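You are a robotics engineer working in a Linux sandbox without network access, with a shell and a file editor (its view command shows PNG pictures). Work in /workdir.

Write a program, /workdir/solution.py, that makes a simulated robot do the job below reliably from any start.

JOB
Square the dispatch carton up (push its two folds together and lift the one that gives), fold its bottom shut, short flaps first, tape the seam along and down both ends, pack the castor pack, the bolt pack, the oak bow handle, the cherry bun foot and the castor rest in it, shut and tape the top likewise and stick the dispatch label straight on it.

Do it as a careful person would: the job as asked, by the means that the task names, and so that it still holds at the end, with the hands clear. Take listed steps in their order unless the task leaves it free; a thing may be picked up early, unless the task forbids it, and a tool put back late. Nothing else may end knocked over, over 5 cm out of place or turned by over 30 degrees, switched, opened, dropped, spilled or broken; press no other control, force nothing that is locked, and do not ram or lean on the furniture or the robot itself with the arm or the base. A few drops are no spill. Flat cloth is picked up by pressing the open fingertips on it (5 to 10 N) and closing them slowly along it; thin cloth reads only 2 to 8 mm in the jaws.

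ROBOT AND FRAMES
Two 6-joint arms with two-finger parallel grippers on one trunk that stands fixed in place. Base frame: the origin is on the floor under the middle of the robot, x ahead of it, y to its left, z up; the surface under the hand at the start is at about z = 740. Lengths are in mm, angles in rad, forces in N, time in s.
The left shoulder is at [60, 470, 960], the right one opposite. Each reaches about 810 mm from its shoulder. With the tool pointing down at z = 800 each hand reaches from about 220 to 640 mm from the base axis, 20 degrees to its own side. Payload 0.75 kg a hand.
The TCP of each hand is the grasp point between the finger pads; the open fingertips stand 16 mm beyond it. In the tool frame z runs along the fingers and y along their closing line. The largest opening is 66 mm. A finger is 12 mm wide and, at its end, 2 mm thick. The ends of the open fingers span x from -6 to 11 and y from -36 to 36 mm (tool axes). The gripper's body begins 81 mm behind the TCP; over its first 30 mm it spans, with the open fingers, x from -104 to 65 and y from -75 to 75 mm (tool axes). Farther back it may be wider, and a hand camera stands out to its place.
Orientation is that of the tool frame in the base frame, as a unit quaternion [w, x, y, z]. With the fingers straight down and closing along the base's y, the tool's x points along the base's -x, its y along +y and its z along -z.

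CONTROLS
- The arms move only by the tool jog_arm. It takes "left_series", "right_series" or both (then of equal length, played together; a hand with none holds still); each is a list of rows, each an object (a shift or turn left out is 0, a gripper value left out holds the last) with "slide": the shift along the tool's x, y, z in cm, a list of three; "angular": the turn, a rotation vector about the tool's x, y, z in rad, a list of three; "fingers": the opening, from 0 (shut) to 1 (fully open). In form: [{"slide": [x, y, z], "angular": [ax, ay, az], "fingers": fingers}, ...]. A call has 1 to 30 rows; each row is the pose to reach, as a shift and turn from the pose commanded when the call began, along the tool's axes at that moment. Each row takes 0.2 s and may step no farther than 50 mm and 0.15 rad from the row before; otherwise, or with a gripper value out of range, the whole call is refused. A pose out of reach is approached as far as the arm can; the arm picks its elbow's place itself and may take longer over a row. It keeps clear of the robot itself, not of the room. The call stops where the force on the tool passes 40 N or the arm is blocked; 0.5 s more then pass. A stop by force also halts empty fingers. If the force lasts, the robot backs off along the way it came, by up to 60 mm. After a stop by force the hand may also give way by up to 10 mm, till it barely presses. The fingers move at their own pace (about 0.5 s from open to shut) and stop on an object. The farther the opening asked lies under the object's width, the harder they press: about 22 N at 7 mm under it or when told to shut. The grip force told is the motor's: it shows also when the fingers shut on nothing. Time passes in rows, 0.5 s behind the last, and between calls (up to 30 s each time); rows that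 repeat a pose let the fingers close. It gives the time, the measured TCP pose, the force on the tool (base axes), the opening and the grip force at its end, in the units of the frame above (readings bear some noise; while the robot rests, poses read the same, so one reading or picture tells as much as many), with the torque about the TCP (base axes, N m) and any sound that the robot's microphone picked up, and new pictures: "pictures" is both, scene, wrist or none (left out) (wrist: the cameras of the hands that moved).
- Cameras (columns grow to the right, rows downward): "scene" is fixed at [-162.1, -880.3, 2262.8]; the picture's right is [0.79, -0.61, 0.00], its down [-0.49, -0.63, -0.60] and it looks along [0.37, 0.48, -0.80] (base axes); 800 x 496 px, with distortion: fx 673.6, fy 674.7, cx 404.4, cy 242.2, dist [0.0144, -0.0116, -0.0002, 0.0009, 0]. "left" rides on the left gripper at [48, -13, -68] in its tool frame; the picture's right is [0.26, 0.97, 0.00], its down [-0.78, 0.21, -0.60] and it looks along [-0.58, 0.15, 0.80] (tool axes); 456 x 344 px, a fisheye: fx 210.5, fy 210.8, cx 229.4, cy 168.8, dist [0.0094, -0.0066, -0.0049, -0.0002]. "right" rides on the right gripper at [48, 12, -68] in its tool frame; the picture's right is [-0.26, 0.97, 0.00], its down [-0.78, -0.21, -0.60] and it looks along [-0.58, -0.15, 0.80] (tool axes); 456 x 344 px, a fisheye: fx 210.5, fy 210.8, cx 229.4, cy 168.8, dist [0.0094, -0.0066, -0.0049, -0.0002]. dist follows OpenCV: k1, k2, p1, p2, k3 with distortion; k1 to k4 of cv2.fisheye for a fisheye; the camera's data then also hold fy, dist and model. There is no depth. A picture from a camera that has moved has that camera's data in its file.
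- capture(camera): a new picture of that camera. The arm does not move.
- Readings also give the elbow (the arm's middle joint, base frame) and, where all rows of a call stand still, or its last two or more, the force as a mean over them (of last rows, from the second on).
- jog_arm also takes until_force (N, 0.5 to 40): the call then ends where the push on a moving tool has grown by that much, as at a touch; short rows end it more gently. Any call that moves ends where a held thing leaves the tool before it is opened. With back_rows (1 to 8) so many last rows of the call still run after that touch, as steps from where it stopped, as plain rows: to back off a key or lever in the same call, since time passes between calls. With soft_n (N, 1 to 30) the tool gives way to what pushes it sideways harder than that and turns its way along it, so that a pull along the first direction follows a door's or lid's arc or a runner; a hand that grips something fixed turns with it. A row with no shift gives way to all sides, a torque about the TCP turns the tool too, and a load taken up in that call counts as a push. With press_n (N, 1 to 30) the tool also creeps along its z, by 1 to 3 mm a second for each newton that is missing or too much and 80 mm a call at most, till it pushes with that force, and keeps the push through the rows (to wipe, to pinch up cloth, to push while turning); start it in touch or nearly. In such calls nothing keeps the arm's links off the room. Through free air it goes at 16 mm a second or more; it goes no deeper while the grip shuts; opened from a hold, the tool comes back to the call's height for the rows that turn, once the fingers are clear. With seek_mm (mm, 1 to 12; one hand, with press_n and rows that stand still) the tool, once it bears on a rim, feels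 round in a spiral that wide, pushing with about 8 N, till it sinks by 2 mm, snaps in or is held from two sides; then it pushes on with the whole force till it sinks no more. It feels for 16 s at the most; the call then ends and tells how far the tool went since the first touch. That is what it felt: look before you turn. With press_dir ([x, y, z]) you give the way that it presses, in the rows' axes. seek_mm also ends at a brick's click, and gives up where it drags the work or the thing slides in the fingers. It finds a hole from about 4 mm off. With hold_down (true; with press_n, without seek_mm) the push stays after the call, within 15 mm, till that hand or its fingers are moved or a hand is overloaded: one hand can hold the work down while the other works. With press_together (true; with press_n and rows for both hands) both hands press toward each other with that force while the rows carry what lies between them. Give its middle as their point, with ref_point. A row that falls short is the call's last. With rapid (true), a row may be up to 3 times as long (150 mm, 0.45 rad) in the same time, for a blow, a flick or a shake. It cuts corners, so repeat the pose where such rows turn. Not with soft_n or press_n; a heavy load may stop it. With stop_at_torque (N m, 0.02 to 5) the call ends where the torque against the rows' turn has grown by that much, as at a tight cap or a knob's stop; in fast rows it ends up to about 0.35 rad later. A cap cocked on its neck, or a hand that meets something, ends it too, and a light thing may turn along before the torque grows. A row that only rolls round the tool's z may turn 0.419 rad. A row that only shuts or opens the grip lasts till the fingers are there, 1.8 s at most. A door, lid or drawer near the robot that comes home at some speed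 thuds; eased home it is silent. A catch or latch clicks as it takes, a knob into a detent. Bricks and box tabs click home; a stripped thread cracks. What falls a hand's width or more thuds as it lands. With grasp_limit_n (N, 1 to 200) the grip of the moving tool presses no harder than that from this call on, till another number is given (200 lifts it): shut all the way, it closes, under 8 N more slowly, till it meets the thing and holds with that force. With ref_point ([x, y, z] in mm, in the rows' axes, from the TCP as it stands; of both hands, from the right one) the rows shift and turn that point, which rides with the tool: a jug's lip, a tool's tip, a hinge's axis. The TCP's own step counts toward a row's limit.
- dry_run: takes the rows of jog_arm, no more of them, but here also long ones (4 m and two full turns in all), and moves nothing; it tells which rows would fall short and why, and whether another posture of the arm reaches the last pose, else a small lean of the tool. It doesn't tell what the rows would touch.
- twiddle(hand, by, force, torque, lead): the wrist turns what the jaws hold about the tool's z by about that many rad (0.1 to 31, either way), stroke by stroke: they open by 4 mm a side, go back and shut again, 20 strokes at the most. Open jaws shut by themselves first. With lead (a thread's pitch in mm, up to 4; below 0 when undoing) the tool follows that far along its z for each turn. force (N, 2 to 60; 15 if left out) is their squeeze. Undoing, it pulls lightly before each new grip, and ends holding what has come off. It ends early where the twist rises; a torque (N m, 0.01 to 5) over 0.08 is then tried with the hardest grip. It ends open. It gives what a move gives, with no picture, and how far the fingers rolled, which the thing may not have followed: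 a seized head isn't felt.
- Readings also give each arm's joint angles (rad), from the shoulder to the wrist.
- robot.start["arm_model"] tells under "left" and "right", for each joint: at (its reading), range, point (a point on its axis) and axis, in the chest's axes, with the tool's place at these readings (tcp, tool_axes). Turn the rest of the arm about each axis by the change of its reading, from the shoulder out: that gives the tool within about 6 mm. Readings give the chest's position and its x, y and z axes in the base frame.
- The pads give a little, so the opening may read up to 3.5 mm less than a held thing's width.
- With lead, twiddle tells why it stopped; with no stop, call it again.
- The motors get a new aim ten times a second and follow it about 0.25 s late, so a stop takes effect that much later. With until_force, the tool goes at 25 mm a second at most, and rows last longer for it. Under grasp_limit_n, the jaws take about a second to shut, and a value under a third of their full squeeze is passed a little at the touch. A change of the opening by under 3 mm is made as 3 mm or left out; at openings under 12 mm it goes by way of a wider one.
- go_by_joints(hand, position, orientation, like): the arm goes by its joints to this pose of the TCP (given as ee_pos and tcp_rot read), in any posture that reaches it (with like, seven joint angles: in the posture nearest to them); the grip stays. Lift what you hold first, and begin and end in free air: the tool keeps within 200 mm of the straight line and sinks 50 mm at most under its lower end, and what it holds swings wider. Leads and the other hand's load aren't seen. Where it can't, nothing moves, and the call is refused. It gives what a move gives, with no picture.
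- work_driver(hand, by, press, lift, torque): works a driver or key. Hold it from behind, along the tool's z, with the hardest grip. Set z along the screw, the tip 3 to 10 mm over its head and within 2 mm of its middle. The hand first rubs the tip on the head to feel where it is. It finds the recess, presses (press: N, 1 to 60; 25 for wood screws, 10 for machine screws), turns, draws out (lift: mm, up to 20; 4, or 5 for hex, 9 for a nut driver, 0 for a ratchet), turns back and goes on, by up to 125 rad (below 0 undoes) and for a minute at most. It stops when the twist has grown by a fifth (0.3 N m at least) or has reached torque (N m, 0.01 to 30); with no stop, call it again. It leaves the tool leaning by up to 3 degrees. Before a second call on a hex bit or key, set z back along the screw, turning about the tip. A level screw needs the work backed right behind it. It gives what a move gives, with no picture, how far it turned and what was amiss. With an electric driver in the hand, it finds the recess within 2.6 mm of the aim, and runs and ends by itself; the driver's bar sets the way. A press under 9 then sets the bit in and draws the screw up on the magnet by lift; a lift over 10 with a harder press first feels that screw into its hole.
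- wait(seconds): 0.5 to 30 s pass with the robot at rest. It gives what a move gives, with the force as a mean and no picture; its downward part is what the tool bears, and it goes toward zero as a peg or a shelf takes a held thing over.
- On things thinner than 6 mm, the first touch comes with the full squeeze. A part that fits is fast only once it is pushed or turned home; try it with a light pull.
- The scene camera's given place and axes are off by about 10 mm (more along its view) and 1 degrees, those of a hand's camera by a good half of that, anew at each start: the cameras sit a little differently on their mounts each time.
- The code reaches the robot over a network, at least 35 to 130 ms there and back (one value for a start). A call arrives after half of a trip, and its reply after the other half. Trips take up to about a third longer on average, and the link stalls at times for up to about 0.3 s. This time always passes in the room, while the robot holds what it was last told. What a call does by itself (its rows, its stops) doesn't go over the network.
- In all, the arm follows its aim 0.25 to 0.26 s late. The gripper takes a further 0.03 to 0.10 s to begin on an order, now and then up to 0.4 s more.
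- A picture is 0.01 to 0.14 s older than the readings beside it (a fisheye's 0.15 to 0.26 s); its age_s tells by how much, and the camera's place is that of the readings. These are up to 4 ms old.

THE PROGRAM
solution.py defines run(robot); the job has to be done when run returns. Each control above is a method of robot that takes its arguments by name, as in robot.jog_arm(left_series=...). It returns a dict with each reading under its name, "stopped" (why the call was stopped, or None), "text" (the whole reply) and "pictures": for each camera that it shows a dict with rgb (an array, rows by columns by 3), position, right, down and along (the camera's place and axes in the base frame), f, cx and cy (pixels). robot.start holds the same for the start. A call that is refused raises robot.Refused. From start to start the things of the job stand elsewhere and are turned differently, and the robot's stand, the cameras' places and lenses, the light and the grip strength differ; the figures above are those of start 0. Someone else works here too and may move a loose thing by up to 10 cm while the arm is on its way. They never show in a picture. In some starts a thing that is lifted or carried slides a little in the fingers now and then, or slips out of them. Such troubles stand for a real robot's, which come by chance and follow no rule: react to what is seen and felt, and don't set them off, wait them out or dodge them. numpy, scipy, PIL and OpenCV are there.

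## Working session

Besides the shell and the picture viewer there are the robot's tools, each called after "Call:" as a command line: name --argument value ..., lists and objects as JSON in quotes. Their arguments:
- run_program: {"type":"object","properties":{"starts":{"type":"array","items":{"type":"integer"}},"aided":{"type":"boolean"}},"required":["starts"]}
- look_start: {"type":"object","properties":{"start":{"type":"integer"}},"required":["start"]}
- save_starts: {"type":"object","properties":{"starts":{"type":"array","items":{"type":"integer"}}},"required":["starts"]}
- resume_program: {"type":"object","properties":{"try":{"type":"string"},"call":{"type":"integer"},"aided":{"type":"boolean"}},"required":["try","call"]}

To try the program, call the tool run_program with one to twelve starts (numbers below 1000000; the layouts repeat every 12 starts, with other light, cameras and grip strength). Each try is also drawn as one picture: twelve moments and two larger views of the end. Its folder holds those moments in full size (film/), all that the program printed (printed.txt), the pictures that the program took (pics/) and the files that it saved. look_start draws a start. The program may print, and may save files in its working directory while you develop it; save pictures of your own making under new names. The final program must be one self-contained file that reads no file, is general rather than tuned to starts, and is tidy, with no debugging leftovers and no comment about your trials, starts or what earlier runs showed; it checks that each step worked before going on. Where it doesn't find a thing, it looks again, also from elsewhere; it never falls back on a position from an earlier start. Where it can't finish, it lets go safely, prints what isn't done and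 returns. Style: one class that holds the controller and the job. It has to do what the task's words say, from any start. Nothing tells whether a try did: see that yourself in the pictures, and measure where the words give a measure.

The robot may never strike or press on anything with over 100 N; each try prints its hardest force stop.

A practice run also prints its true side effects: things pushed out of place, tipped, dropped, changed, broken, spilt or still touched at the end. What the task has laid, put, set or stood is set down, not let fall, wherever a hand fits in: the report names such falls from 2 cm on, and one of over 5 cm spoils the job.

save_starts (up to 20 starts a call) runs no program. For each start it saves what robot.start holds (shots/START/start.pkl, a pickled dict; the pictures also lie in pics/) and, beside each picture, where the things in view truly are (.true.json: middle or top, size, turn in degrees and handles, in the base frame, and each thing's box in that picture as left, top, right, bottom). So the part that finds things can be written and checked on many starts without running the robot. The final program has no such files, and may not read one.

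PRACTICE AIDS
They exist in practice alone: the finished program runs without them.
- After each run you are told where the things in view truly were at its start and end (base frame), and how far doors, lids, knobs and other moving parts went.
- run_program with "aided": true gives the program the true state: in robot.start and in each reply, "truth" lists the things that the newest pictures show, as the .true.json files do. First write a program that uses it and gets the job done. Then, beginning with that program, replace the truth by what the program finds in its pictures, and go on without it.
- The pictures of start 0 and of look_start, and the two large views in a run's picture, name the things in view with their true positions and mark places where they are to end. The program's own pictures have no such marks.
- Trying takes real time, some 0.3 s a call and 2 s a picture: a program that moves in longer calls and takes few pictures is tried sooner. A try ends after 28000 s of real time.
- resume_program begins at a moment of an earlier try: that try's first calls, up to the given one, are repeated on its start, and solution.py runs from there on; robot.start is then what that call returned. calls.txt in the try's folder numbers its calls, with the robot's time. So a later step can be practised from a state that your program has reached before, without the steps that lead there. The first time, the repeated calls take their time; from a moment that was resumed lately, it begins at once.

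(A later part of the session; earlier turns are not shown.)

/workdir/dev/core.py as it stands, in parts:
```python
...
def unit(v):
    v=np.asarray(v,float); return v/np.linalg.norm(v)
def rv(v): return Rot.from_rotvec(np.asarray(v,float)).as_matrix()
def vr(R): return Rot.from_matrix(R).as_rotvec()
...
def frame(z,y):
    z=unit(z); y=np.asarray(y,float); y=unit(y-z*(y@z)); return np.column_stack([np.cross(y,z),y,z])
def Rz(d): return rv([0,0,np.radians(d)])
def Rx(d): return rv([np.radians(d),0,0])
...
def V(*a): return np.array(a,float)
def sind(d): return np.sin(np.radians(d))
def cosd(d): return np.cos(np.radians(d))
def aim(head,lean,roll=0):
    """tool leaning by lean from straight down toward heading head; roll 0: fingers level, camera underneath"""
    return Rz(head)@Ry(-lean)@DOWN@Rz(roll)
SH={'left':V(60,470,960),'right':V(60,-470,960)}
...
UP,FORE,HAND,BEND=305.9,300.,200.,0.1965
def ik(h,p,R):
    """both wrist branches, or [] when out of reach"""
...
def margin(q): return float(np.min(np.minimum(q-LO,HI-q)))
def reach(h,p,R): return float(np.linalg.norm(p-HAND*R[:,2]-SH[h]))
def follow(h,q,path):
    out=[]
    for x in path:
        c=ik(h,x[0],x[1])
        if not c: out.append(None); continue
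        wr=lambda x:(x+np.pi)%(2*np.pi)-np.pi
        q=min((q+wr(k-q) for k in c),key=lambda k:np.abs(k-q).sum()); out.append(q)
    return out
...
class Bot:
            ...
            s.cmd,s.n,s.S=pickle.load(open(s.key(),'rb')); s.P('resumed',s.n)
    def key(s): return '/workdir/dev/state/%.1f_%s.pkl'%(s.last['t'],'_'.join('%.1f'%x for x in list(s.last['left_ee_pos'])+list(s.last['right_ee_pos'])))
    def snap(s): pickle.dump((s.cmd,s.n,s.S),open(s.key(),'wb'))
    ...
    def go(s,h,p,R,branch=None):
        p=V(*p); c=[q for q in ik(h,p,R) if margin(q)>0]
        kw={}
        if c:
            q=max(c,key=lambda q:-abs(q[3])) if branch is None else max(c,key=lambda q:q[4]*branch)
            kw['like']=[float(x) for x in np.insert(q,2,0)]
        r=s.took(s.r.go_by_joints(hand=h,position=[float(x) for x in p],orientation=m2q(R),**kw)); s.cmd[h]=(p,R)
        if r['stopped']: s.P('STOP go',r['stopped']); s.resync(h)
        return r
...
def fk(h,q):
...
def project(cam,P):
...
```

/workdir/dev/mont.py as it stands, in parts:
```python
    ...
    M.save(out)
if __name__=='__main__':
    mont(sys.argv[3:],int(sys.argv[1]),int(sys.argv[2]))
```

View /tmp/a.png

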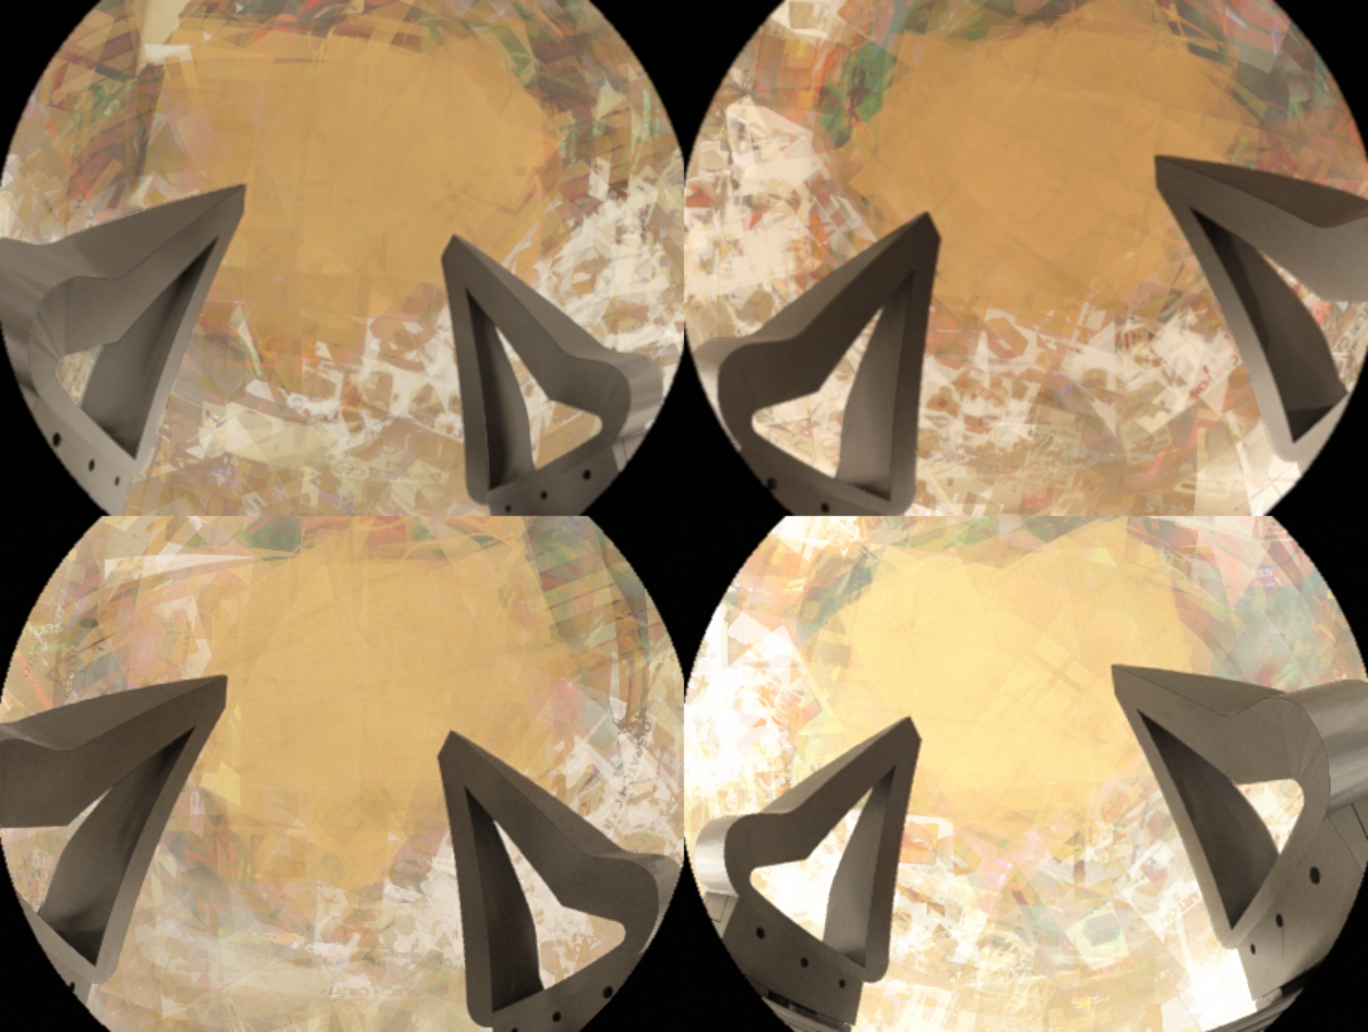

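```bash
cd /workdir; cat > dev/fit1.py <<'E'
import sys; sys.path.insert(0,'/workdir/dev')
from core import *
from scipy.optimize import least_squares
from scipy.ndimage import map_coordinates, gaussian_filter
def camR(cam): return np.array([cam['right'],cam['down'],cam['along']],float).T
def moved(cam,p,R):
    c=dict(cam); c['position']=p; c['right'],c['down'],c['along']=R.T; return c
def outline():
    # carton frame; (a,b,outward)
    E=[]
    for s in(-1,1):
        E+=[(V(s*136,-285,753.5),V(s*136,-55,753.5),V(s,0,0)),]
        E+=[(V(s*136,-42,743.5),V(s*136,115,743.5),V(s,0,0)),]
        E+=[(V(s*55,118,743.5),V(s*131,118,743.5),V(0,1,0)),(V(s*55,-288,753.5),V(s*131,-288,753.5),V(0,-1,0))]
    E+=[(V(-45,120,743.5),V(45,120,743.5),V(0,1,0)),(V(-45,-290,752),V(45,-290,752),V(0,-1,0))]
    P=[];T=[];N=[];I=[]
    for i,(a,b,n) in enumerate(E):
        m=int(np.linalg.norm(b-a)/6)
        for k in np.linspace(0,1,m): P.append(a+(b-a)*k); T.append(unit(b-a)); N.append(n); I.append(i)
    return map(np.array,(P,T,N,I))
def edges(cam,img,mask,P,T,N,w):
    u=project(cam,P); t=project(cam,P+T)-u; n=np.stack([-t[:,1],t[:,0]],1); n/=np.linalg.norm(n,axis=1)[:,None]+1e-9
    n*=np.sign(((project(cam,P+N)-u)*n).sum(1))[:,None]
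    s=np.arange(-w-2,w+2.01,.5); Q=u[:,None]+s[None,:,None]*n[:,None]
    v=map_coordinates(img,[Q[...,1],Q[...,0]],order=1,cval=0); m=map_coordinates(mask,[Q[...,1],Q[...,0]],order=0,cval=0)
    g=(v[:,:-4]-v[:,4:])*(m[:,:-4]*m[:,4:]); k=np.clip(g.argmax(1),1,g.shape[1]-2); i=np.arange(len(k))
    a,b,c=g[i,k-1],g[i,k],g[i,k+1]; d=s[2:-2][k]+.25*(a-c)/np.minimum(a-2*b+c,-1e-6)
    ok=(b>12)&(m[:,m.shape[1]//2]>0)&(a>0)&(c>0)&(b>=a)&(b>=c)
    return u+d[:,None]*n,n,ok
if __name__=='__main__':
  for run in('011_start10','011_start6'):
    vs=pickle.load(open(f'runs/{run}/views.pkl','rb')); c=vs[0]['T']['carton']; C=Rz(c['yaw']+90); o=V(*c['centre'][:2],0)
    P,T,N,I=outline(); P=P@C.T+o; T=T@C.T; N=N@C.T
    out=[]; ims=[]
    for v in vs:
        cam=v['cam']; st=np.array([x['cam']['rgb'] for x in vs if x['h']==v['h']]).astype(float)
        mask=cv2.erode((np.percentile(st[...,0]-st[...,2],85,axis=0)>45).astype(np.uint8)|(np.percentile(st[...,0],85,axis=0)>190).astype(np.uint8),np.ones((7,7),np.uint8)).astype(float)
        im=cam['rgb'].astype(float); img=gaussian_filter(im[...,0]-im[...,2],.6)
        p0=V(*cam['position']); R0=camR(cam); x=np.zeros(6)
        mk=lambda x:moved(cam,p0+x[:3],rv(x[3:]/1000)@R0)
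        for w in(25,25,15,8,4,3):
            U,n,ok=edges(mk(x),img,mask,P,T,N,w)
            f=lambda x:np.r_[((project(mk(x),P[ok])-U[ok])*n[ok]).sum(1),x[:3]/15,x[3:]/60]
            r=least_squares(f,x,loss='cauchy',f_scale=w/6); x=r.x
        res=r.fun[:-6]; sd=np.sqrt(np.diag(np.linalg.inv(r.jac.T@r.jac)))*.4
        print(v['h'][0],ok.sum(),'%.2f'%np.median(abs(res)),'dp',x[:3],'dr',np.degrees(x[3:]/1000),'sd',sd[:3],'q',np.degrees(v['q']).round(0))
        v.update(P=P[ok],U=U[ok],n=n[ok],I=I[ok],x=x,res=res)
        d=cv2.resize(cam['rgb'][...,::-1],None,fx=1,fy=1).copy()
        for a in project(mk(x),P[ok]): cv2.circle(d,(int(a[0]+.5),int(a[1]+.5)),1,(255,0,0),-1)
        ims.append(d)
    print([ '%.2f'%np.median(np.concatenate([v['res'][v['I']==i] for v in vs])) for i in range(10)])
    pickle.dump(vs,open(f'/tmp/{run}.pkl','wb'))
E
python3 dev/fit1.py
```

```text
r 117 0.15 dp [ 0.2 16.2 -4.7] dr [-0.8 -1.8 -2. ] sd [1.3 0.7 0.3] q [ 46.  21.  88. -12.  63. -78.]
r 158 0.19 dp [  9.1   7.8 -16.5] dr [-2.2  0.6 -1.8] sd [0.7 0.5 3.1] q [ 12. -23. 130.  35.  74. -57.]
r 146 0.12 dp [ -7.6   4.3 -16.4] dr [-3.9  0.9 -0.9] sd [0.9 0.3 0.4] q [ 18.  23. 102.  54.  72.  31.]
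r 139 0.13 dp [ 6.3  3.8 -6.1] dr [ 0.1 -1.4 -2.2] sd [0.7 1.4 1.3] q [ 59.  -4. 113.  -6.  48.  78.]
r 185 0.19 dp [ -0.    8.4 -13. ] dr [-2.2  2.8  0. ] sd [0.5 0.4 1. ] q [ -4. -10. 145.  75.  65. -35.]
r 153 0.22 dp [-3.6 19.5 -2. ] dr [ 0.2  0.4 -0.6] sd [1.  0.5 0.9] q [  43.  -15.  138.  -17.   12. -113.]
r 178 0.16 dp [ 7.6  8.  -8.5] dr [-0.5 -2.4 -2.9] sd [0.8 0.9 1. ] q [ 56.   2.  89.  -0.  90. -24.]
r 167 0.18 dp [ 3.4 -0.5 -9.8] dr [-0.7 -2.2 -3. ] sd [0.7 1.4 0.7] q [ 64.  16.  74.   2.  79. 107.]
r 176 0.18 dp [-10.   16.4 -11.3] dr [-1.9  2.3  0.3] sd [1.  0.3 0.3] q [  8.   0. 132.  88.  43.  76.]
r 176 0.16 dp [-10.6  15.4  -8.3] dr [-3.   2.6 -0.5] sd [1.  0.3 0.4] q [  6.   9. 113.  66.  58. 126.]
r 153 0.17 dp [ 7.2  8.8 -8.8] dr [-0.9 -1.9 -2.7] sd [0.6 1.1 0.9] q [50.  4. 97.  4. 69. 18.]
r 176 0.18 dp [ 7.6 13.7 -4.7] dr [-0.2 -1.7 -2.3] sd [0.7 0.6 0.9] q [ 51.  -5. 109.  -7.  65. -35.]
r 151 0.27 dp [ 9.8 10.  -6.2] dr [ 0.5 -2.8 -2.5] sd [0.6 1.8 1. ] q [ 70.  19.  76. -13.  88.  27.]
r 133 0.29 dp [ 6.   4.6 -9.3] dr [-1.1 -2.4 -2.5] sd [0.5 1.  0.5] q [54. 32. 71.  3. 75.  8.]
r 167 0.12 dp [ -8.6  15.3 -10.6] dr [-3.   2.8  0. ] sd [1.3 0.3 0.4] q [  2.  -0. 122.  66.  59. 110.]
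r 157 0.25 dp [ 8.1  8.7 -6.3] dr [ 0.4 -4.1 -2.4] sd [0.4 1.5 0.6] q [ 75.  40.  54. -21. 107.  58.]
l 113 0.09 dp [15.2  3.   9.3] dr [-3.9  4.2  3.8] sd [1.8 2.  0.7] q [ 45.  26.  67.  25.  71. 120.]
l 173 0.24 dp [-2.4  7.2 -5.3] dr [-4.8  4.7  3.6] sd [0.4 1.1 0.7] q [ 75.  25.  75. -23.  78.  -1.]
l 124 0.17 dp [ 1.   8.8 -5.9] dr [-4.6  3.6  3.2] sd [2.4 1.3 0.7] q [  61.   23.   74.  -22.   60. -120.]
l 150 0.36 dp [-113.4  -16.  -134.9] dr [ -4.4 -19.4   3.9] sd [0.7 0.7 1.9] q [ 49.  13.  72.  -4.  94. -36.]
l 140 0.24 dp [-3.   6.1  0.2] dr [-4.7  3.2  3.3] sd [1.3 1.3 1.1] q [ 54.  32.  55.  -1.  91. -21.]
l 113 0.26 dp [  11.8 -106.2   32.1] dr [12.3  1.8  0.3] sd [5.1 2.3 1.8] q [ 31.  16.  73.  19.  96. -66.]
l 119 0.24 dp [15.6  7.4  3. ] dr [-2.5  3.6  7. ] sd [2.3 1.3 2.7] q [ 59.   8. 120.  89.  -7.  24.]
l 157 0.21 dp [-2.2 -1.7  4.1] dr [-4.5  3.3  4.7] sd [0.7 1.7 1.4] q [56. 19. 81. 13. 71. 14.]
l 178 0.20 dp [ 6.9  0.5 -1.6] dr [-4.7  2.5  6.4] sd [0.5 0.5 1.7] q [ 39. -18. 139.  59.  36. -27.]
l 136 0.17 dp [-2.   1.7 -0.9] dr [-4.4  3.7  3.7] sd [0.3 1.5 0.5] q [ 69.  33.  70. -17.  65.  54.]
l 115 0.45 dp [-150.9    2.1   -4.1] dr [ -3.9 -24.3   5.1] sd [1.9 0.8 1.6] q [ 19.  16. 115. -89. -38. -88.]
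l 182 0.29 dp [-0.1 10.7 -8.9] dr [-4.7  4.4  3. ] sd [0.7 1.  1.4] q [ 74.  16.  86. -33.  82. -17.]
l 181 0.13 dp [13.8  3.1 12.5] dr [-3.5  3.1  5.5] sd [1.4 0.6 0.4] q [38. 22. 87. 46. 51. 48.]
l 170 0.16 dp [ 0.5 -2.1 -1.4] dr [-4.8  2.7  6.5] sd [0.4 0.6 1.1] q [ 48.  -3. 125.  35.  31. -32.]
l 145 0.39 dp [ -96.1   -2.7 -130.3] dr [ -5.1 -16.1   4.3] sd [0.7 0.8 2. ] q [  54.  -18.  122.  -11.   28. -163.]
l 166 0.18 dp [ 8.5  5.2 -3.4] dr [-3.9  5.8  2.9] sd [1.3 1.3 1. ] q [  69.    2.   98.  -33.   53. -109.]
['-0.04', '0.07', '0.05', '0.16', '0.04', '-0.30', '0.13', '0.29', '-0.16', '-0.38']
r 122 0.13 dp [-3.5  4.7  4. ] dr [1.1 0.8 4.3] sd [1.2 0.6 0.4] q [ 42.  28.  77. -10.  67. -83.]
r 176 0.26 dp [6.2 4.7 0.2] dr [ 1.9 -4.2  2.2] sd [0.8 0.6 1.7] q [ 10. -13. 122.  35.  74. -59.]
r 154 0.14 dp [ 3.8 -5.   0.3] dr [ 0.7 -5.3  0.5] sd [0.8 0.3 0.3] q [16. 30. 88. 52. 76. 35.]
r 139 0.16 dp [ 0.5 -2.3  5.6] dr [ 1.1 -2.5  3.3] sd [0.7 1.5 1.3] q [ 51.   2. 107.  -2.  49.  68.]
r 191 0.19 dp [ 2.5 -5.6 -0.1] dr [-1.9 -4.9 -0.9] sd [0.5 0.4 1. ] q [ -3.  -1. 136.  75.  65. -33.]
r 154 0.16 dp [-7.8  0.4  5.6] dr [-2.1 -1.9  2.3] sd [1.  0.5 1. ] q [  35.   -7.  130.   11.   12. -146.]
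r 180 0.16 dp [1.6 3.5 1.3] dr [3.4 0.2 4.4] sd [0.8 1.  1.1] q [ 50.   8.  81.  -0.  92. -30.]
r 158 0.28 dp [-9.1  3.3 -4.4] dr [-2.9  2.4  2.3] sd [0.5 0.9 0.8] q [ 66.   8. 122. -69.  47. -69.]
r 168 0.21 dp [6.3 0.5 7.1] dr [ 0.9 -1.   4.1] sd [0.8 2.7 0.6] q [ 59.  22.  66.   3.  82. 102.]
r 166 0.20 dp [-5.5 -9.3 -0.7] dr [-3.8 -3.4  0.1] sd [1.1 0.4 0.4] q [  7.   8. 122.  85.  44.  80.]
r 188 0.16 dp [-5.9 -9.6  2.1] dr [-1.9 -4.   0.7] sd [1.  0.3 0.5] q [  5.  17. 101.  64.  60. 130.]
r 117 0.20 dp [  20.3  -92.7 -111. ] dr [21.  -0.9  5. ] sd [0.5 0.5 1.3] q [44. 11. 88.  5. 71. 12.]
r 188 0.20 dp [-1.1  5.9  2.9] dr [ 2.  -0.2  4. ] sd [0.7 0.7 1. ] q [ 45.   1. 102.  -6.  66. -41.]
r 164 0.30 dp [3.  4.7 4.8] dr [2.1 1.  4.8] sd [0.6 1.6 0.9] q [ 65.  23.  70. -13.  89.  21.]
r 134 0.17 dp [-1.   2.7  3.5] dr [ 2.2 -1.7  3.9] sd [0.6 0.9 0.5] q [49. 39. 58.  3. 81.  5.]
r 192 0.16 dp [-5.5 -8.8  1.6] dr [-2.5 -4.2  0.8] sd [1.1 0.3 0.4] q [  2.   8. 111.  65.  60. 113.]
l 120 0.13 dp [10.2 12.4 -2. ] dr [ 0.1  5.1 -1.6] sd [3.6 1.9 0.8] q [ 41.  35.  51.  26.  79. 119.]
l 185 0.27 dp [19.3 10.5 -0.3] dr [0.3 4.5 3. ] sd [0.4 1.1 0.8] q [ 69.  29.  69. -22.  78.  -7.]
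l 200 0.25 dp [ 32.1  12.5 -14.6] dr [1.6 2.9 5.4] sd [0.5 0.8 1. ] q [ 56.  -5. 133. -14. -10. 154.]
l 153 0.14 dp [  2.4   7.3 -13.5] dr [0.5 3.6 2.4] sd [2.  0.9 0.5] q [  55.   27.   66.  -19.   61. -126.]
l 191 0.17 dp [18.8  5.7 -1.4] dr [-0.3  5.5  0.5] sd [1.7 0.9 1.1] q [ 45.  21.  60.  -4.  98. -41.]
l 184 0.22 dp [14.3  9.2  0.5] dr [0.  4.7 0.2] sd [1.2 0.8 0.7] q [ 50.  43.  36.  -0.  99. -26.]
l 164 0.19 dp [13.8  4.8 -1.4] dr [-1.   4.4  0.1] sd [2.4 0.6 0.7] q [ 28.  26.  58.  19. 102. -67.]
l 110 0.25 dp [ 20.8  13.3 -21.5] dr [1.1 1.5 4.7] sd [1.8 1.3 2.3] q [ 52.  12. 114. -41.   2. 151.]
l 122 0.25 dp [20.  18.1 -9.2] dr [0.2 4.  4.5] sd [0.4 1.7 0.4] q [  75.   56.   40.  -49.   81. -138.]
l 156 0.30 dp [17.1  8.2  1.6] dr [0.1 4.5 0.3] sd [0.9 1.6 1.4] q [51. 26. 70. 14. 76.  8.]
l 121 0.57 dp [   4.1  -30.3 -101.2] dr [-2.6 -9.8  0.5] sd [1.2 0.8 3. ] q [ 32. -10. 132.  60.  41. -32.]
l 129 0.22 dp [19.1 13.1  1.5] dr [0.9 4.6 2.1] sd [0.7 1.9 1.8] q [ 64.  37.  62. -15.  67.  48.]
l 113 0.84 dp [ 36.2 -61.7  24.1] dr [ 8.9  5.1 -2.7] sd [2.7 0.7 1.7] q [ 17.  24. 103.  84.  40.  98.]
l 169 0.27 dp [17.9 10.8 -4.9] dr [0.5 4.5 3.6] sd [1.  1.1 1.6] q [ 67.  20.  80. -33.  80. -22.]
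l 173 0.17 dp [14.5  9.4 -0.9] dr [-1.4  4.4 -1.3] sd [1.4 0.6 0.4] q [34. 30. 74. 44. 57. 49.]
l 161 0.15 dp [15.   0.4 -2.3] dr [-2.6  4.7  0.6] sd [0.4 0.4 1. ] q [ 42.   3. 117.  37.  36. -40.]
['-0.04', '0.10', '0.10', '0.17', '0.03', '-0.21', '0.10', '0.43', '-0.20', '-0.36']
```

```bash
cd /workdir; cat > dev/fit2.py <<'E'
import sys; sys.path.insert(0,'/workdir/dev')
from fit1 import *
def grav(h,q):
    p,R,J,el=fk(h,q); w=p-HAND*R[:,2]; sh=SH[h]
    ms=[(0.8,(sh+el)/2,2),(0.9,(el+w)/2,3),(0.9,w+R@V(-5,0,70),6)]
    at=[sh,sh,el,w,w,w]; t=np.zeros(6)
    for m,c,n in ms:
        for j in range(n): t[j]+=J[3:,j]@np.cross((c-at[j])/1000,V(0,0,-9.81*m))
    return t
def model(v,x,use):
    h=v['h']; q=v['q']; p,R=v['pose']; cam=v['cam']
    dq=np.radians(x[0:6]); 
    if 'g' in use: dq=dq+np.radians(x[12:18])*v['g']
    if 's' in use: dq=dq+np.radians(x[18:24])*v['s']
    if 'b' in use: dq=dq+np.radians(x[24:30])*np.sign(v['g'])
    if 'k' in use: dq=dq+x[36:42]/100*(q-V(.8,.2,1.6,0,1.1,0))
    p1,R1,_,_=fk(h,q+dq); p0,R0,_,_=fk(h,q)
    p1=p1+p-p0
    cp=R.T@(V(*cam['position'])-p)+x[6:9]; cR=rv(np.radians(x[9:12]))@R.T@camR(cam)
    P=p1+R1@cp; RR=R1@cR
    if 'B' in use: A=rv(np.radians(x[33:36]/10)); P=A@(P-SH[h])+SH[h]+x[30:33]; RR=A@RR
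    return moved(cam,P,RR)
for run in('011_start10','011_start6'):
  al=pickle.load(open(f'/tmp/{run}.pkl','rb'))
  for h in('right','left'):
    vs=[v for v in al if v['h']==h]
    for i,v in enumerate(vs):
        v['g']=grav(h,v['q']); qc=follow(h,v['q'],[v['cmd']])[0]; v['s']=np.sign(v['q']-vs[i-1]['q'])*(i>0); v['e']=np.degrees(v['q']-qc)
    vs=[v for v in vs if np.linalg.norm(v['x'][:3])<50]
    for use in('','g','gs','gb','gk','gB'):
        f=lambda x:np.concatenate([((project(model(v,x,use),v['P'][::2])-v['U'][::2])*v['n'][::2]).sum(1) for v in vs]+[x/5])
        r=least_squares(f,np.zeros(42),loss='soft_l1',f_scale=.5); x=r.x
        dp=np.array([model(v,x,use)['position']-V(*v['cam']['position'])-v['x'][:3] for v in vs])
        dr=np.array([np.degrees(vr(camR(model(v,x,use))@(rv(v['x'][3:]/1000)@camR(v['cam'])).T)) for v in vs])
        np.set_printoptions(precision=2)
        print(run,h,use,'res %.2f'%np.median(abs(r.fun[:-42])),'dp',dp.std(0),'dr',dr.std(0),'\n    off',x[:6],'cam',x[6:12],*[f'{k} {x[a:a+6]}' for k,a in(('g',12),('s',18),('b',24),('B',30),('k',36)) if k in use])
E
time python3 dev/fit2.py
```

```text
011_start10 right  res 0.54 dp [2.67 2.47 2.76] dr [0.25 0.5  0.28] 
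    off [ 1.12  0.98 -0.63 -2.76 -0.64  5.14] cam [-4.09 -7.89  5.55 -0.46 -0.61 -0.98]
011_start10 right g res 0.46 dp [1.76 2.73 2.53] dr [0.31 0.24 0.24] 
    off [ 1.1   0.13  0.08 -2.67 -0.48  1.92] cam [-6.   -6.17  8.32 -0.47 -0.48  2.16] g [ 0.    0.04 -0.13  1.22  0.93 -2.4 ]
011_start10 right gs res 0.43 dp [1.43 2.77 2.36] dr [0.34 0.21 0.2 ] 
    off [ 1.05 -0.15 -0.26 -2.64 -0.67  0.2 ] cam [-6.59 -4.98  8.53 -0.48 -0.42  3.78] g [-0.    0.05  0.04  1.03  0.34 -1.76] s [-0.05 -0.07 -0.05 -0.12 -0.11 -0.14]
011_start10 right gb res 0.44 dp [1.88 2.75 2.52] dr [0.32 0.25 0.25] 
    off [ 1.11  0.18  0.04 -2.66 -0.42  2.28] cam [-5.92 -6.69  8.12 -0.49 -0.5   1.79] g [ 0.    0.01 -0.16  1.39  0.53 -5.09] b [ 0.    0.18  0.04 -0.03  0.11  0.03]
011_start10 right gk res 0.41 dp [1.72 3.   2.48] dr [0.32 0.3  0.27] 
    off [ 1.01  2.6  -0.58 -2.58 -1.09  3.39] cam [-3.97 -7.15  4.22 -0.53 -0.54  0.61] g [ 0.   -0.3   0.14  0.97  0.06 -4.22] k [-1.53  1.63 -1.54  0.15 -1.07 -0.22]
011_start10 right gB res 0.39 dp [1.71 1.99 2.66] dr [0.21 0.21 0.21] 
    off [ 0.52 -1.1   0.35 -2.62 -0.43  1.34] cam [-4.27 -4.8   2.43 -0.29 -0.55  2.42] g [ 0.    0.09 -0.01  0.88  0.17 -0.48] B [ 1.75  9.64  0.27 -6.58  5.45  0.29]
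011_start10 left  res 0.45 dp [3.22 1.99 2.47] dr [0.3  0.49 0.22] 
    off [-1.55 -0.3   0.26  5.08 -1.32  0.23] cam [ 4.7  -2.82  2.03 -0.14 -0.89 -1.71]
011_start10 left g res 0.38 dp [3.25 1.88 2.36] dr [0.31 0.48 0.15] 
    off [-1.43 -0.9   0.17  4.92 -1.39  1.15] cam [ 4.43 -1.54  2.88 -0.01 -0.83 -0.96] g [  0.     0.04   0.11   0.45  -0.69 -11.43]
011_start10 left gs res 0.31 dp [3.22 1.77 2.51] dr [0.27 0.47 0.14] 
    off [-1.59 -1.23  0.98  5.09 -1.29  0.73] cam [ 3.19 -1.37  3.27 -0.03 -0.7  -1.2 ] g [-0.    0.05 -0.07  0.53 -0.54 -2.99] s [ 0.03  0.02 -0.01 -0.18 -0.12 -0.14]
011_start10 left gb res 0.34 dp [3.26 1.82 2.34] dr [0.32 0.48 0.16] 
    off [-1.45 -0.41  0.06  4.93 -1.38  1.21] cam [ 4.59 -1.32  2.51 -0.02 -0.82 -0.9 ] g [-0.    0.04  0.1   1.26 -0.52 -9.13] b [-0.   -0.41  0.06 -0.17 -0.   -0.04]
011_start10 left gk res 0.34 dp [3.66 1.83 1.98] dr [0.3  0.57 0.18] 
    off [-1.46  0.07  0.62  4.81 -1.54  1.16] cam [ 3.59 -0.18  6.02  0.16 -0.79 -0.96] g [  0.    -0.22   0.16   0.84  -0.55 -11.39] k [ 0.7   2.47 -0.45  0.29 -0.17 -0.31]
011_start10 left gB res 0.30 dp [3.39 2.18 2.98] dr [0.4  0.48 0.16] 
    off [-1.6  -0.25 -1.13  4.64 -1.36  1.52] cam [ 4.11 -1.46  5.88 -0.16 -0.81 -0.26] g [-0.   -0.04  0.17 -0.22 -0.64 -8.62] B [-4.05  6.82  3.09  0.66 12.02  0.27]
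011_start6 right  res 0.51 dp [2.93 2.4  1.63] dr [0.36 0.54 0.27] 
    off [-0.14  0.33  0.31  1.07 -1.92 -2.03] cam [-2.22  1.73 -8.14 -0.4  -1.19 -2.44]
011_start6 right g res 0.42 dp [2.14 1.97 1.29] dr [0.28 0.33 0.18] 
    off [-0.23 -0.92  0.88  1.17 -1.85 -2.41] cam [-4.12  0.76 -4.55 -0.49 -1.01 -2.2 ] g [-0.    0.05 -0.02  1.35  0.84  1.3 ]
011_start6 right gs res 0.36 dp [2.03 2.08 1.51] dr [0.28 0.34 0.12] 
    off [-0.26 -1.35  0.36  1.18 -2.03 -1.23] cam [-4.48 -0.24 -4.28 -0.46 -0.89 -3.42] g [0.   0.09 0.19 1.29 0.14 4.42] s [ 0.01 -0.2  -0.16 -0.11 -0.07 -0.11]
011_start6 right gb res 0.45 dp [2.12 1.92 1.31] dr [0.29 0.34 0.18] 
    off [-0.22 -0.38  0.49  1.18 -1.8  -2.78] cam [-4.19  0.79 -4.65 -0.51 -1.03 -1.82] g [-0.    0.04 -0.07  1.46  0.55 -1.43] b [ 0.   -0.38  0.49 -0.03  0.09  0.05]
011_start6 right gk res 0.35 dp [1.95 1.81 1.38] dr [0.29 0.34 0.19] 
    off [-0.2  -0.04  1.93  1.13 -1.95 -1.15] cam [-3.99 -0.22 -5.68 -0.58 -0.93 -3.38] g [ 0.   -0.05 -0.29  0.54  0.57 -0.31] k [-0.18 -0.81 -1.65 -0.51 -0.91  0.06]
011_start6 right gB res 0.40 dp [1.89 1.83 1.81] dr [0.3  0.29 0.16] 
    off [-0.71 -0.34  0.35  1.1  -1.67 -2.24] cam [-4.07  0.93 -4.59 -0.33 -0.97 -2.7 ] g [-0.    0.02 -0.03  1.26  0.7   1.43] B [-3.41  3.14  4.89 -2.24  5.1   0.08]
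011_start6 left  res 0.99 dp [6.14 4.99 4.18] dr [0.7  0.76 0.58] 
    off [-1.71  0.89 -1.7   2.81  3.91 -0.95] cam [-0.86  8.53  8.06  0.3  -0.84 -0.36]
011_start6 left g res 0.95 dp [6.62 5.76 3.55] dr [0.68 0.87 0.59] 
    off [-1.79  1.41 -1.99  2.9   4.1  -2.61] cam [-0.72  8.19 10.22  0.32 -0.85 -1.9 ] g [ 0.   -0.08  0.02  0.95  0.84  6.32]
011_start6 left gs res 0.79 dp [7.06 6.22 3.65] dr [0.76 0.89 0.64] 
    off [-1.82  1.02 -1.19  2.91  3.87 -4.03] cam [-0.84  8.64  8.93  0.6  -0.96 -3.29] g [-0.   -0.05 -0.06 -0.76 -0.28  1.74] s [ 0.16 -0.13 -0.29 -0.24 -0.3  -0.71]
011_start6 left gb res 0.79 dp [6.55 6.39 3.77] dr [0.76 0.89 0.53] 
    off [-1.72  1.06 -0.45  2.82  4.16 -5.06] cam [ 0.21  5.45  7.94  0.29 -1.23 -4.58] g [-0.   -0.1  -0.39  0.3  -1.17 -9.76] b [-0.    1.06 -0.45 -0.01  0.46  0.29]
011_start6 left gk res 0.77 dp [6.83 3.86 3.65] dr [0.66 0.89 0.56] 
    off [-1.62 -5.86  7.45  2.98  3.13 -2.95] cam [-1.89  7.56  5.45  0.23 -0.52 -2.12] g [ 0.    1.03 -2.21  3.27  1.12 -5.47] k [ -2.97 -11.57  -2.32   1.32  -1.23  -0.59]
011_start6 left gB res 0.72 dp [5.48 3.69 3.82] dr [0.47 0.81 0.58] 
    off [-1.13 -1.44 -0.78  2.77  4.58 -2.86] cam [ 0.1   1.66  0.26 -0.26 -0.92 -2.7 ] g [ 0.    0.06  0.03  0.05 -1.28  1.53] B [17.46 -0.84 -4.3  -0.8  19.4  -0.2 ]
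real	2m16.639s
user	2m50.264s
sys	0m0.367s
```

```bash
cd /workdir; cat > /tmp/s.py <<'E'
import sys,glob; sys.path.insert(0,'/workdir/dev')
from fit1 import *
exec(open('dev/fit2.py').read().split('def model')[0].split('import *')[1])
np.set_printoptions(precision=2)
for run in('011_start10','011_start6'):
  al=pickle.load(open(f'/tmp/{run}.pkl','rb'))
  for h in('right','left'):
    vs=[v for v in al if v['h']==h]; E=[];G=[];S=[]
    for i,v in enumerate(vs):
        qc=follow(h,v['q'],[v['cmd']])[0]; qm=follow(h,v['q'],[v['pose']])[0]
        if i: E.append(np.degrees(qm-qc)); G.append(grav(h,v['q'])); S.append(np.sign(v['q']-vs[i-1]['q']))
    E,G,S=map(np.array,(E,G,S))
    if run=='011_start10' and h=='right': print(np.c_[E,G,S])
    for j in range(6):
        A=np.c_[G[:,j],S[:,j],np.ones(len(E))]; c=np.linalg.lstsq(A,E[:,j],rcond=1e-3)[0]
        print(run,h,j,c,'sd',E[:,j].std().round(2),'res',(E[:,j]-A@c).std().round(2))
E
python3 /tmp/s.py; head -20 runs/011_start10/calls.txt
```

```text
[[ 0.4   0.91 -0.13 -0.69 -0.15 -0.47  0.    2.51  3.83 -0.35 -0.03  0.02 -1.   -1.    1.    1.    1.    1.  ]
 [-0.33  0.31  0.91 -0.64  0.17 -0.14  0.    6.95  3.26 -0.38 -0.22  0.02  1.    1.   -1.    1.   -1.    1.  ]
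 [-0.14  1.25  0.01  0.05  0.36  0.11  0.    4.88  4.    0.09  0.24  0.02  1.   -1.    1.   -1.   -1.    1.  ]
 [ 0.27  0.72  0.   -0.56 -0.29  0.23  0.    3.07  2.9  -0.37 -0.34  0.04 -1.   -1.    1.    1.    1.   -1.  ]
 [-0.35  0.02  1.27 -0.09  0.26  0.4   0.    3.33  3.76  0.    0.41 -0.02  1.   -1.   -1.   -1.   -1.   -1.  ]
 [-0.46  0.28  1.03  0.12 -0.04 -0.42  0.    5.55  4.   -0.02  0.03  0.    1.    1.   -1.    1.    1.    1.  ]
 [-0.32  0.19  1.3  -0.21 -0.07 -0.42  0.    7.12  4.07  0.02  0.1   0.01  1.    1.   -1.    1.   -1.    1.  ]
 [ 0.23  1.31 -0.16 -0.76  0.19  0.35  0.    4.55  3.23 -0.3  -0.27 -0.01 -1.   -1.    1.    1.   -1.   -1.  ]
 [ 0.26  0.37  1.03  0.11 -0.03 -0.57  0.    5.79  3.48 -0.4  -0.18 -0.03 -1.    1.   -1.   -1.    1.    1.  ]
 [-0.15  1.42  1.25  0.02 -0.09  0.56  0.    5.78  4.06 -0.03  0.15  0.01  1.   -1.   -1.   -1.    1.   -1.  ]
 [-0.48  1.35 -0.12  0.41  0.26  0.3   0.    4.71  4.01  0.04  0.15 -0.01  1.   -1.    1.   -1.   -1.   -1.  ]
 [-0.17  0.42  1.18  0.16 -0.08 -0.52  0.    7.33  3.96  0.16  0.   -0.01  1.    1.   -1.   -1.    1.    1.  ]
 [-0.12  0.49  1.09 -0.44  0.26  0.38  0.    8.46  3.93 -0.03  0.07  0.   -1.    1.   -1.    1.   -1.   -1.  ]
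 [ 0.21  1.19 -0.06 -0.72 -0.01 -0.17  0.    4.76  3.51 -0.4  -0.18 -0.02 -1.   -1.    1.    1.   -1.    1.  ]
 [-0.17  0.24  1.35  0.64 -0.4   0.43  0.    8.9   3.77  0.24 -0.19 -0.02  1.    1.   -1.   -1.    1.   -1.  ]]
011_start10 right 0 [ 0.   -0.25 -0.04] sd 0.28 res 0.14
011_start10 right 1 [ 0.15 -0.57 -0.17] sd 0.48 res 0.28
011_start10 right 2 [ 0.11 -0.6   0.14] sd 0.62 res 0.11
011_start10 right 3 [ 0.94 -0.22 -0.05] sd 0.43 res 0.2
011_start10 right 4 [ 0.33 -0.15  0.02] sd 0.21 res 0.12
011_start10 right 5 [ 1.46 -0.35  0.03] sd 0.39 res 0.17
011_start10 left 0 [ 0.  -0.2 -0. ] sd 0.22 res 0.08
011_start10 left 1 [ 0.18 -0.68 -0.24] sd 0.56 res 0.12
011_start10 left 2 [ 0.08 -0.59  0.21] sd 0.63 res 0.18
011_start10 left 3 [ 0.75  0.02 -0.07] sd 0.27 res 0.23
011_start10 left 4 [-0.59 -0.27  0.18] sd 0.28 res 0.13
011_start10 left 5 [-13.44  -0.43   0.08] sd 0.56 res 0.26
011_start6 right 0 [ 0.   -0.29  0.01] sd 0.33 res 0.14
011_start6 right 1 [ 0.11 -0.5   0.16] sd 0.44 res 0.23
011_start6 right 2 [-0.15 -0.57  0.98] sd 0.58 res 0.2
011_start6 right 3 [ 0.97 -0.3  -0.08] sd 0.48 res 0.14
011_start6 right 4 [ 0.77 -0.12  0.12] sd 0.3 res 0.21
011_start6 right 5 [ 4.23 -0.24  0.04] sd 0.34 res 0.22
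011_start6 left 0 [ 0.   -0.24 -0.09] sd 0.28 res 0.15
011_start6 left 1 [ 0.18 -0.8  -0.32] sd 0.6 res 0.09
011_start6 left 2 [ 0.65 -0.37 -2.07] sd 0.5 res 0.19
011_start6 left 3 [-0.55 -0.89  0.13] sd 1.41 res 1.16
011_start6 left 4 [ 0.52 -0.16  0.04] sd 0.31 res 0.24
011_start6 left 5 [-14.21  -0.5   -0.03] sd 1.37 res 1.24
1 1.5 s go_by_joints
2 4.1 s go_by_joints
3 4.2 s capture
4 6.0 s go_by_joints
5 6.1 s capture
6 8.0 s go_by_joints
7 8.1 s capture
8 10.2 s go_by_joints
9 10.3 s capture
10 12.7 s go_by_joints
11 12.8 s capture
12 15.5 s go_by_joints
13 15.6 s capture
14 17.9 s go_by_joints
15 18.0 s capture
16 20.5 s go_by_joints
17 20.7 s capture
18 23.2 s go_by_joints
19 23.3 s capture
20 24.8 s go_by_joints
```

```bash
cd /workdir
cat > /tmp/d.py <<'E'
import sys; sys.path.insert(0,'/workdir/dev')
from core import *
CAM={'left':(V(48,-13,-68),np.array([[.26,.97,0],[-.78,.21,-.6],[-.58,.15,.8]]).T),'right':(V(48,12,-68),np.array([[-.26,.97,0],[-.78,-.21,-.6],[-.58,-.15,.8]]).T)}
def view(h,tg,eye,head,up=10):
    z=unit(tg-eye); R=frame(z,V(cosd(head),sind(head),0))@Rx(-up)
    u,_,w=np.linalg.svd(CAM[h][1]); R=R@(u@w).T
    return eye-R@CAM[h][0],R
rng=np.random.default_rng(0)
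h='left'; tgs=[V(386,-45,750),V(503,-45,750),V(440,-75,750),V(440,45,750)]
def jac(q):
    p,R,J,_=fk(h,q); c=R@CAM[h][0]; A=np.zeros((6,15))
    A[3:,:6]=J[3:]; A[:3,:6]=J[:3]*1000+np.cross(J[3:].T,c).T
    A[:3,6:9]=R; A[3:,9:12]=R
    A[:2,12:14]=np.eye(2); A[5,14]=1; A[:3,14]=np.cross(V(0,0,1),p+c-tgs[0])
    return A/V(2.5,2.5,2.5,.005,.005,.005)[:,None]
C=[]
while len(C)<1500:
    d=V(rng.choice([-150,-100,-50,0,50]),rng.choice([150,200,250,300]),rng.choice([200,250,300,350,400])); head=rng.choice(np.arange(-180,180,15))
    ok=True
    for tg in tgs:
        p,R=view(h,tg,tg+d,head); qs=[q for q in ik(h,p,R) if margin(q)>.15 and abs(q[3])<1.6 and q[4]>.35]
        if not qs or (p-200*R[:,2])[0]<190 or reach(h,p,R)>598 or p[2]<900 or p[1]-tg[1]<100: ok=False;break
    if ok: C.append((d,head,qs[0],jac(qs[0])))
pr=np.diag(1/V(.025,.02,.02,.05,.05,.05,1,1,1,.01,.01,.01,5,5,.01)**2)
W=[]
for _ in range(60):
    p=V(rng.uniform(300,550),rng.uniform(-50,400),rng.uniform(760,950)); R=aim(rng.uniform(-120,0),rng.uniform(0,60),rng.uniform(-90,90))
    for q in ik(h,p,R):
        if margin(q)>0 and abs(q[3])<1.8:
            A=np.zeros((6,15)); J=fk(h,q)[2]; A[:3,:6]=J[:3]*1000; A[3:,:6]=J[3:]*100; W.append(A)
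M=sum(A.T@A for A in W)/len(W)
I=[c[3].T@c[3] for c in C]
for n in(3,4,5,6,8):
    S=list(rng.choice(len(C),n))
    cost=lambda S:np.sqrt(np.trace(M@np.linalg.inv(pr+sum(I[i] for i in S))))+.05*sum(np.abs(C[a][2]-C[b][2]).max() for a,b in zip(S,S[1:]))
    for it in range(3):
        for k in range(n): S[k]=min(range(len(C)),key=lambda i:cost(S[:k]+[i]+S[k+1:]))
    print(n,cost(S))
    for i in S: print('   ',C[i][0],C[i][1],np.degrees(C[i][2]).round())
E
time python3 /tmp/d.py
```

```text
3 4.551092559668932
    [  0. 300. 200.] 15 [  4.  39.  85.  54.  94. -32.]
    [-150.  150.  250.] -75 [ 60.   7. 107. -25.  54. -19.]
    [-150.  250.  400.] 105 [ 12. -29. 135.  66.  54.  63.]
4 4.345857745217352
    [-150.  150.  250.] -75 [ 60.   7. 107. -25.  54. -19.]
    [  0. 300. 200.] 30 [  3.  40.  86.  58.  95. -26.]
    [ 50. 300. 250.] 90 [ -2.  31. 101.  77.  85.  44.]
    [-150.  150.  400.] 105 [ 39. -22. 125.  37.  33.  99.]
5 4.218298746573876
    [ 50. 300. 250.] 60 [  1.  42.  78.  65. 101.  15.]
    [-150.  250.  400.] 105 [ 12. -29. 135.  66.  54.  63.]
    [-150.  150.  250.] -75 [ 60.   7. 107. -25.  54. -19.]
    [-150.  150.  250.] -75 [ 60.   7. 107. -25.  54. -19.]
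    [ 50. 300. 200.] -90 [ 13.  29.  83.  32.  77. -98.]
6 4.057023879779462
    [-150.  150.  250.] -75 [ 60.   7. 107. -25.  54. -19.]
    [-150.  150.  250.] -75 [ 60.   7. 107. -25.  54. -19.]
    [  0. 300. 200.] 30 [  3.  40.  86.  58.  95. -26.]
    [  0. 300. 200.] 30 [  3.  40.  86.  58.  95. -26.]
    [-150.  250.  400.] 105 [ 12. -29. 135.  66.  54.  63.]
    [-150.  250.  400.] 105 [ 12. -29. 135.  66.  54.  63.]
8 3.918125937949655
    [-150.  300.  400.] 105 [ -3. -29. 137.  71.  69.  54.]
    [-150.  300.  400.] 105 [ -3. -29. 137.  71.  69.  54.]
    [  0. 300. 200.] 30 [  3.  40.  86.  58.  95. -26.]
    [  0. 300. 200.] 0 [  5.  38.  84.  51.  93. -38.]
    [  0. 300. 200.] 0 [  5.  38.  84.  51.  93. -38.]
    [-150.  150.  400.] -90 [ 61.   6.  82. -22.  89. -43.]
    [-150.  150.  400.] -90 [ 61.   6.  82. -22.  89. -43.]
    [-150.  150.  400.] -90 [ 61.   6.  82. -22.  89. -43.]
real	0m6.299s
user	0m6.367s
sys	0m0.058s
```

```bash
cd /workdir; cat > /tmp/s.py <<'E'
import sys,glob; sys.path.insert(0,'/workdir/dev')
from fit1 import *
exec(open('dev/fit2.py').read().split('def model')[0].split('import *')[1])
np.set_printoptions(precision=2)
E=[];Tq=[];G=[]
for f in glob.glob('runs/*/rec.pkl'):
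    for r in pickle.load(open(f,'rb')):
        if 'cmd' not in r: continue
        for h in('left','right'):
            if h+'_joint angles' not in r: continue
            q=np.delete(V(*r[h+'_joint angles']),2); qc=follow(h,q,[r['cmd'][h]])[0]
            if qc is None or np.abs(qc-q).max()>.25 or np.abs(qc-q).max()<.012: continue
            J=fk(h,q)[2]; E.append(q-qc); Tq.append(J.T@np.r_[r[h+'_force'],r[h+'_torque']]); G.append(grav(h,q))
E,Tq,G=map(np.array,(E,Tq,G)); print(len(E))
for j in range(6):
    A=np.c_[Tq[:,j],G[:,j]]; c=least_squares(lambda c:A@c-E[:,j],[0,0],loss='cauchy',f_scale=.002).x
    print(j,'K',1/c[0],'a deg/Nm',np.degrees(c[1]),'sd',np.degrees(E[:,j].std()),'res',np.degrees(np.median(abs(E[:,j]-A@c))))
E
python3 /tmp/s.py
```

```text
223
0 K 74.77777332067517 a deg/Nm 0.0 sd 2.008655330176263 res 0.32788307262238264
1 K 99.05554465178994 a deg/Nm 0.14630193037007239 sd 0.9887885266712265 res 0.39888084815032676
2 K 201.01069454578402 a deg/Nm 0.14397016312201766 sd 0.7076281086851678 res 0.29893545685574646
3 K 71.26262477481536 a deg/Nm 0.5120965360010937 sd 0.8371145974753891 res 0.17585391526136912
4 K 162.59575487484236 a deg/Nm 0.4037774398453879 sd 0.4369455984416483 res 0.18403362861652253
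5 K 18.64989436002224 a deg/Nm -16.505714293697775 sd 0.33730777542726936 res 0.21832470602264414
```

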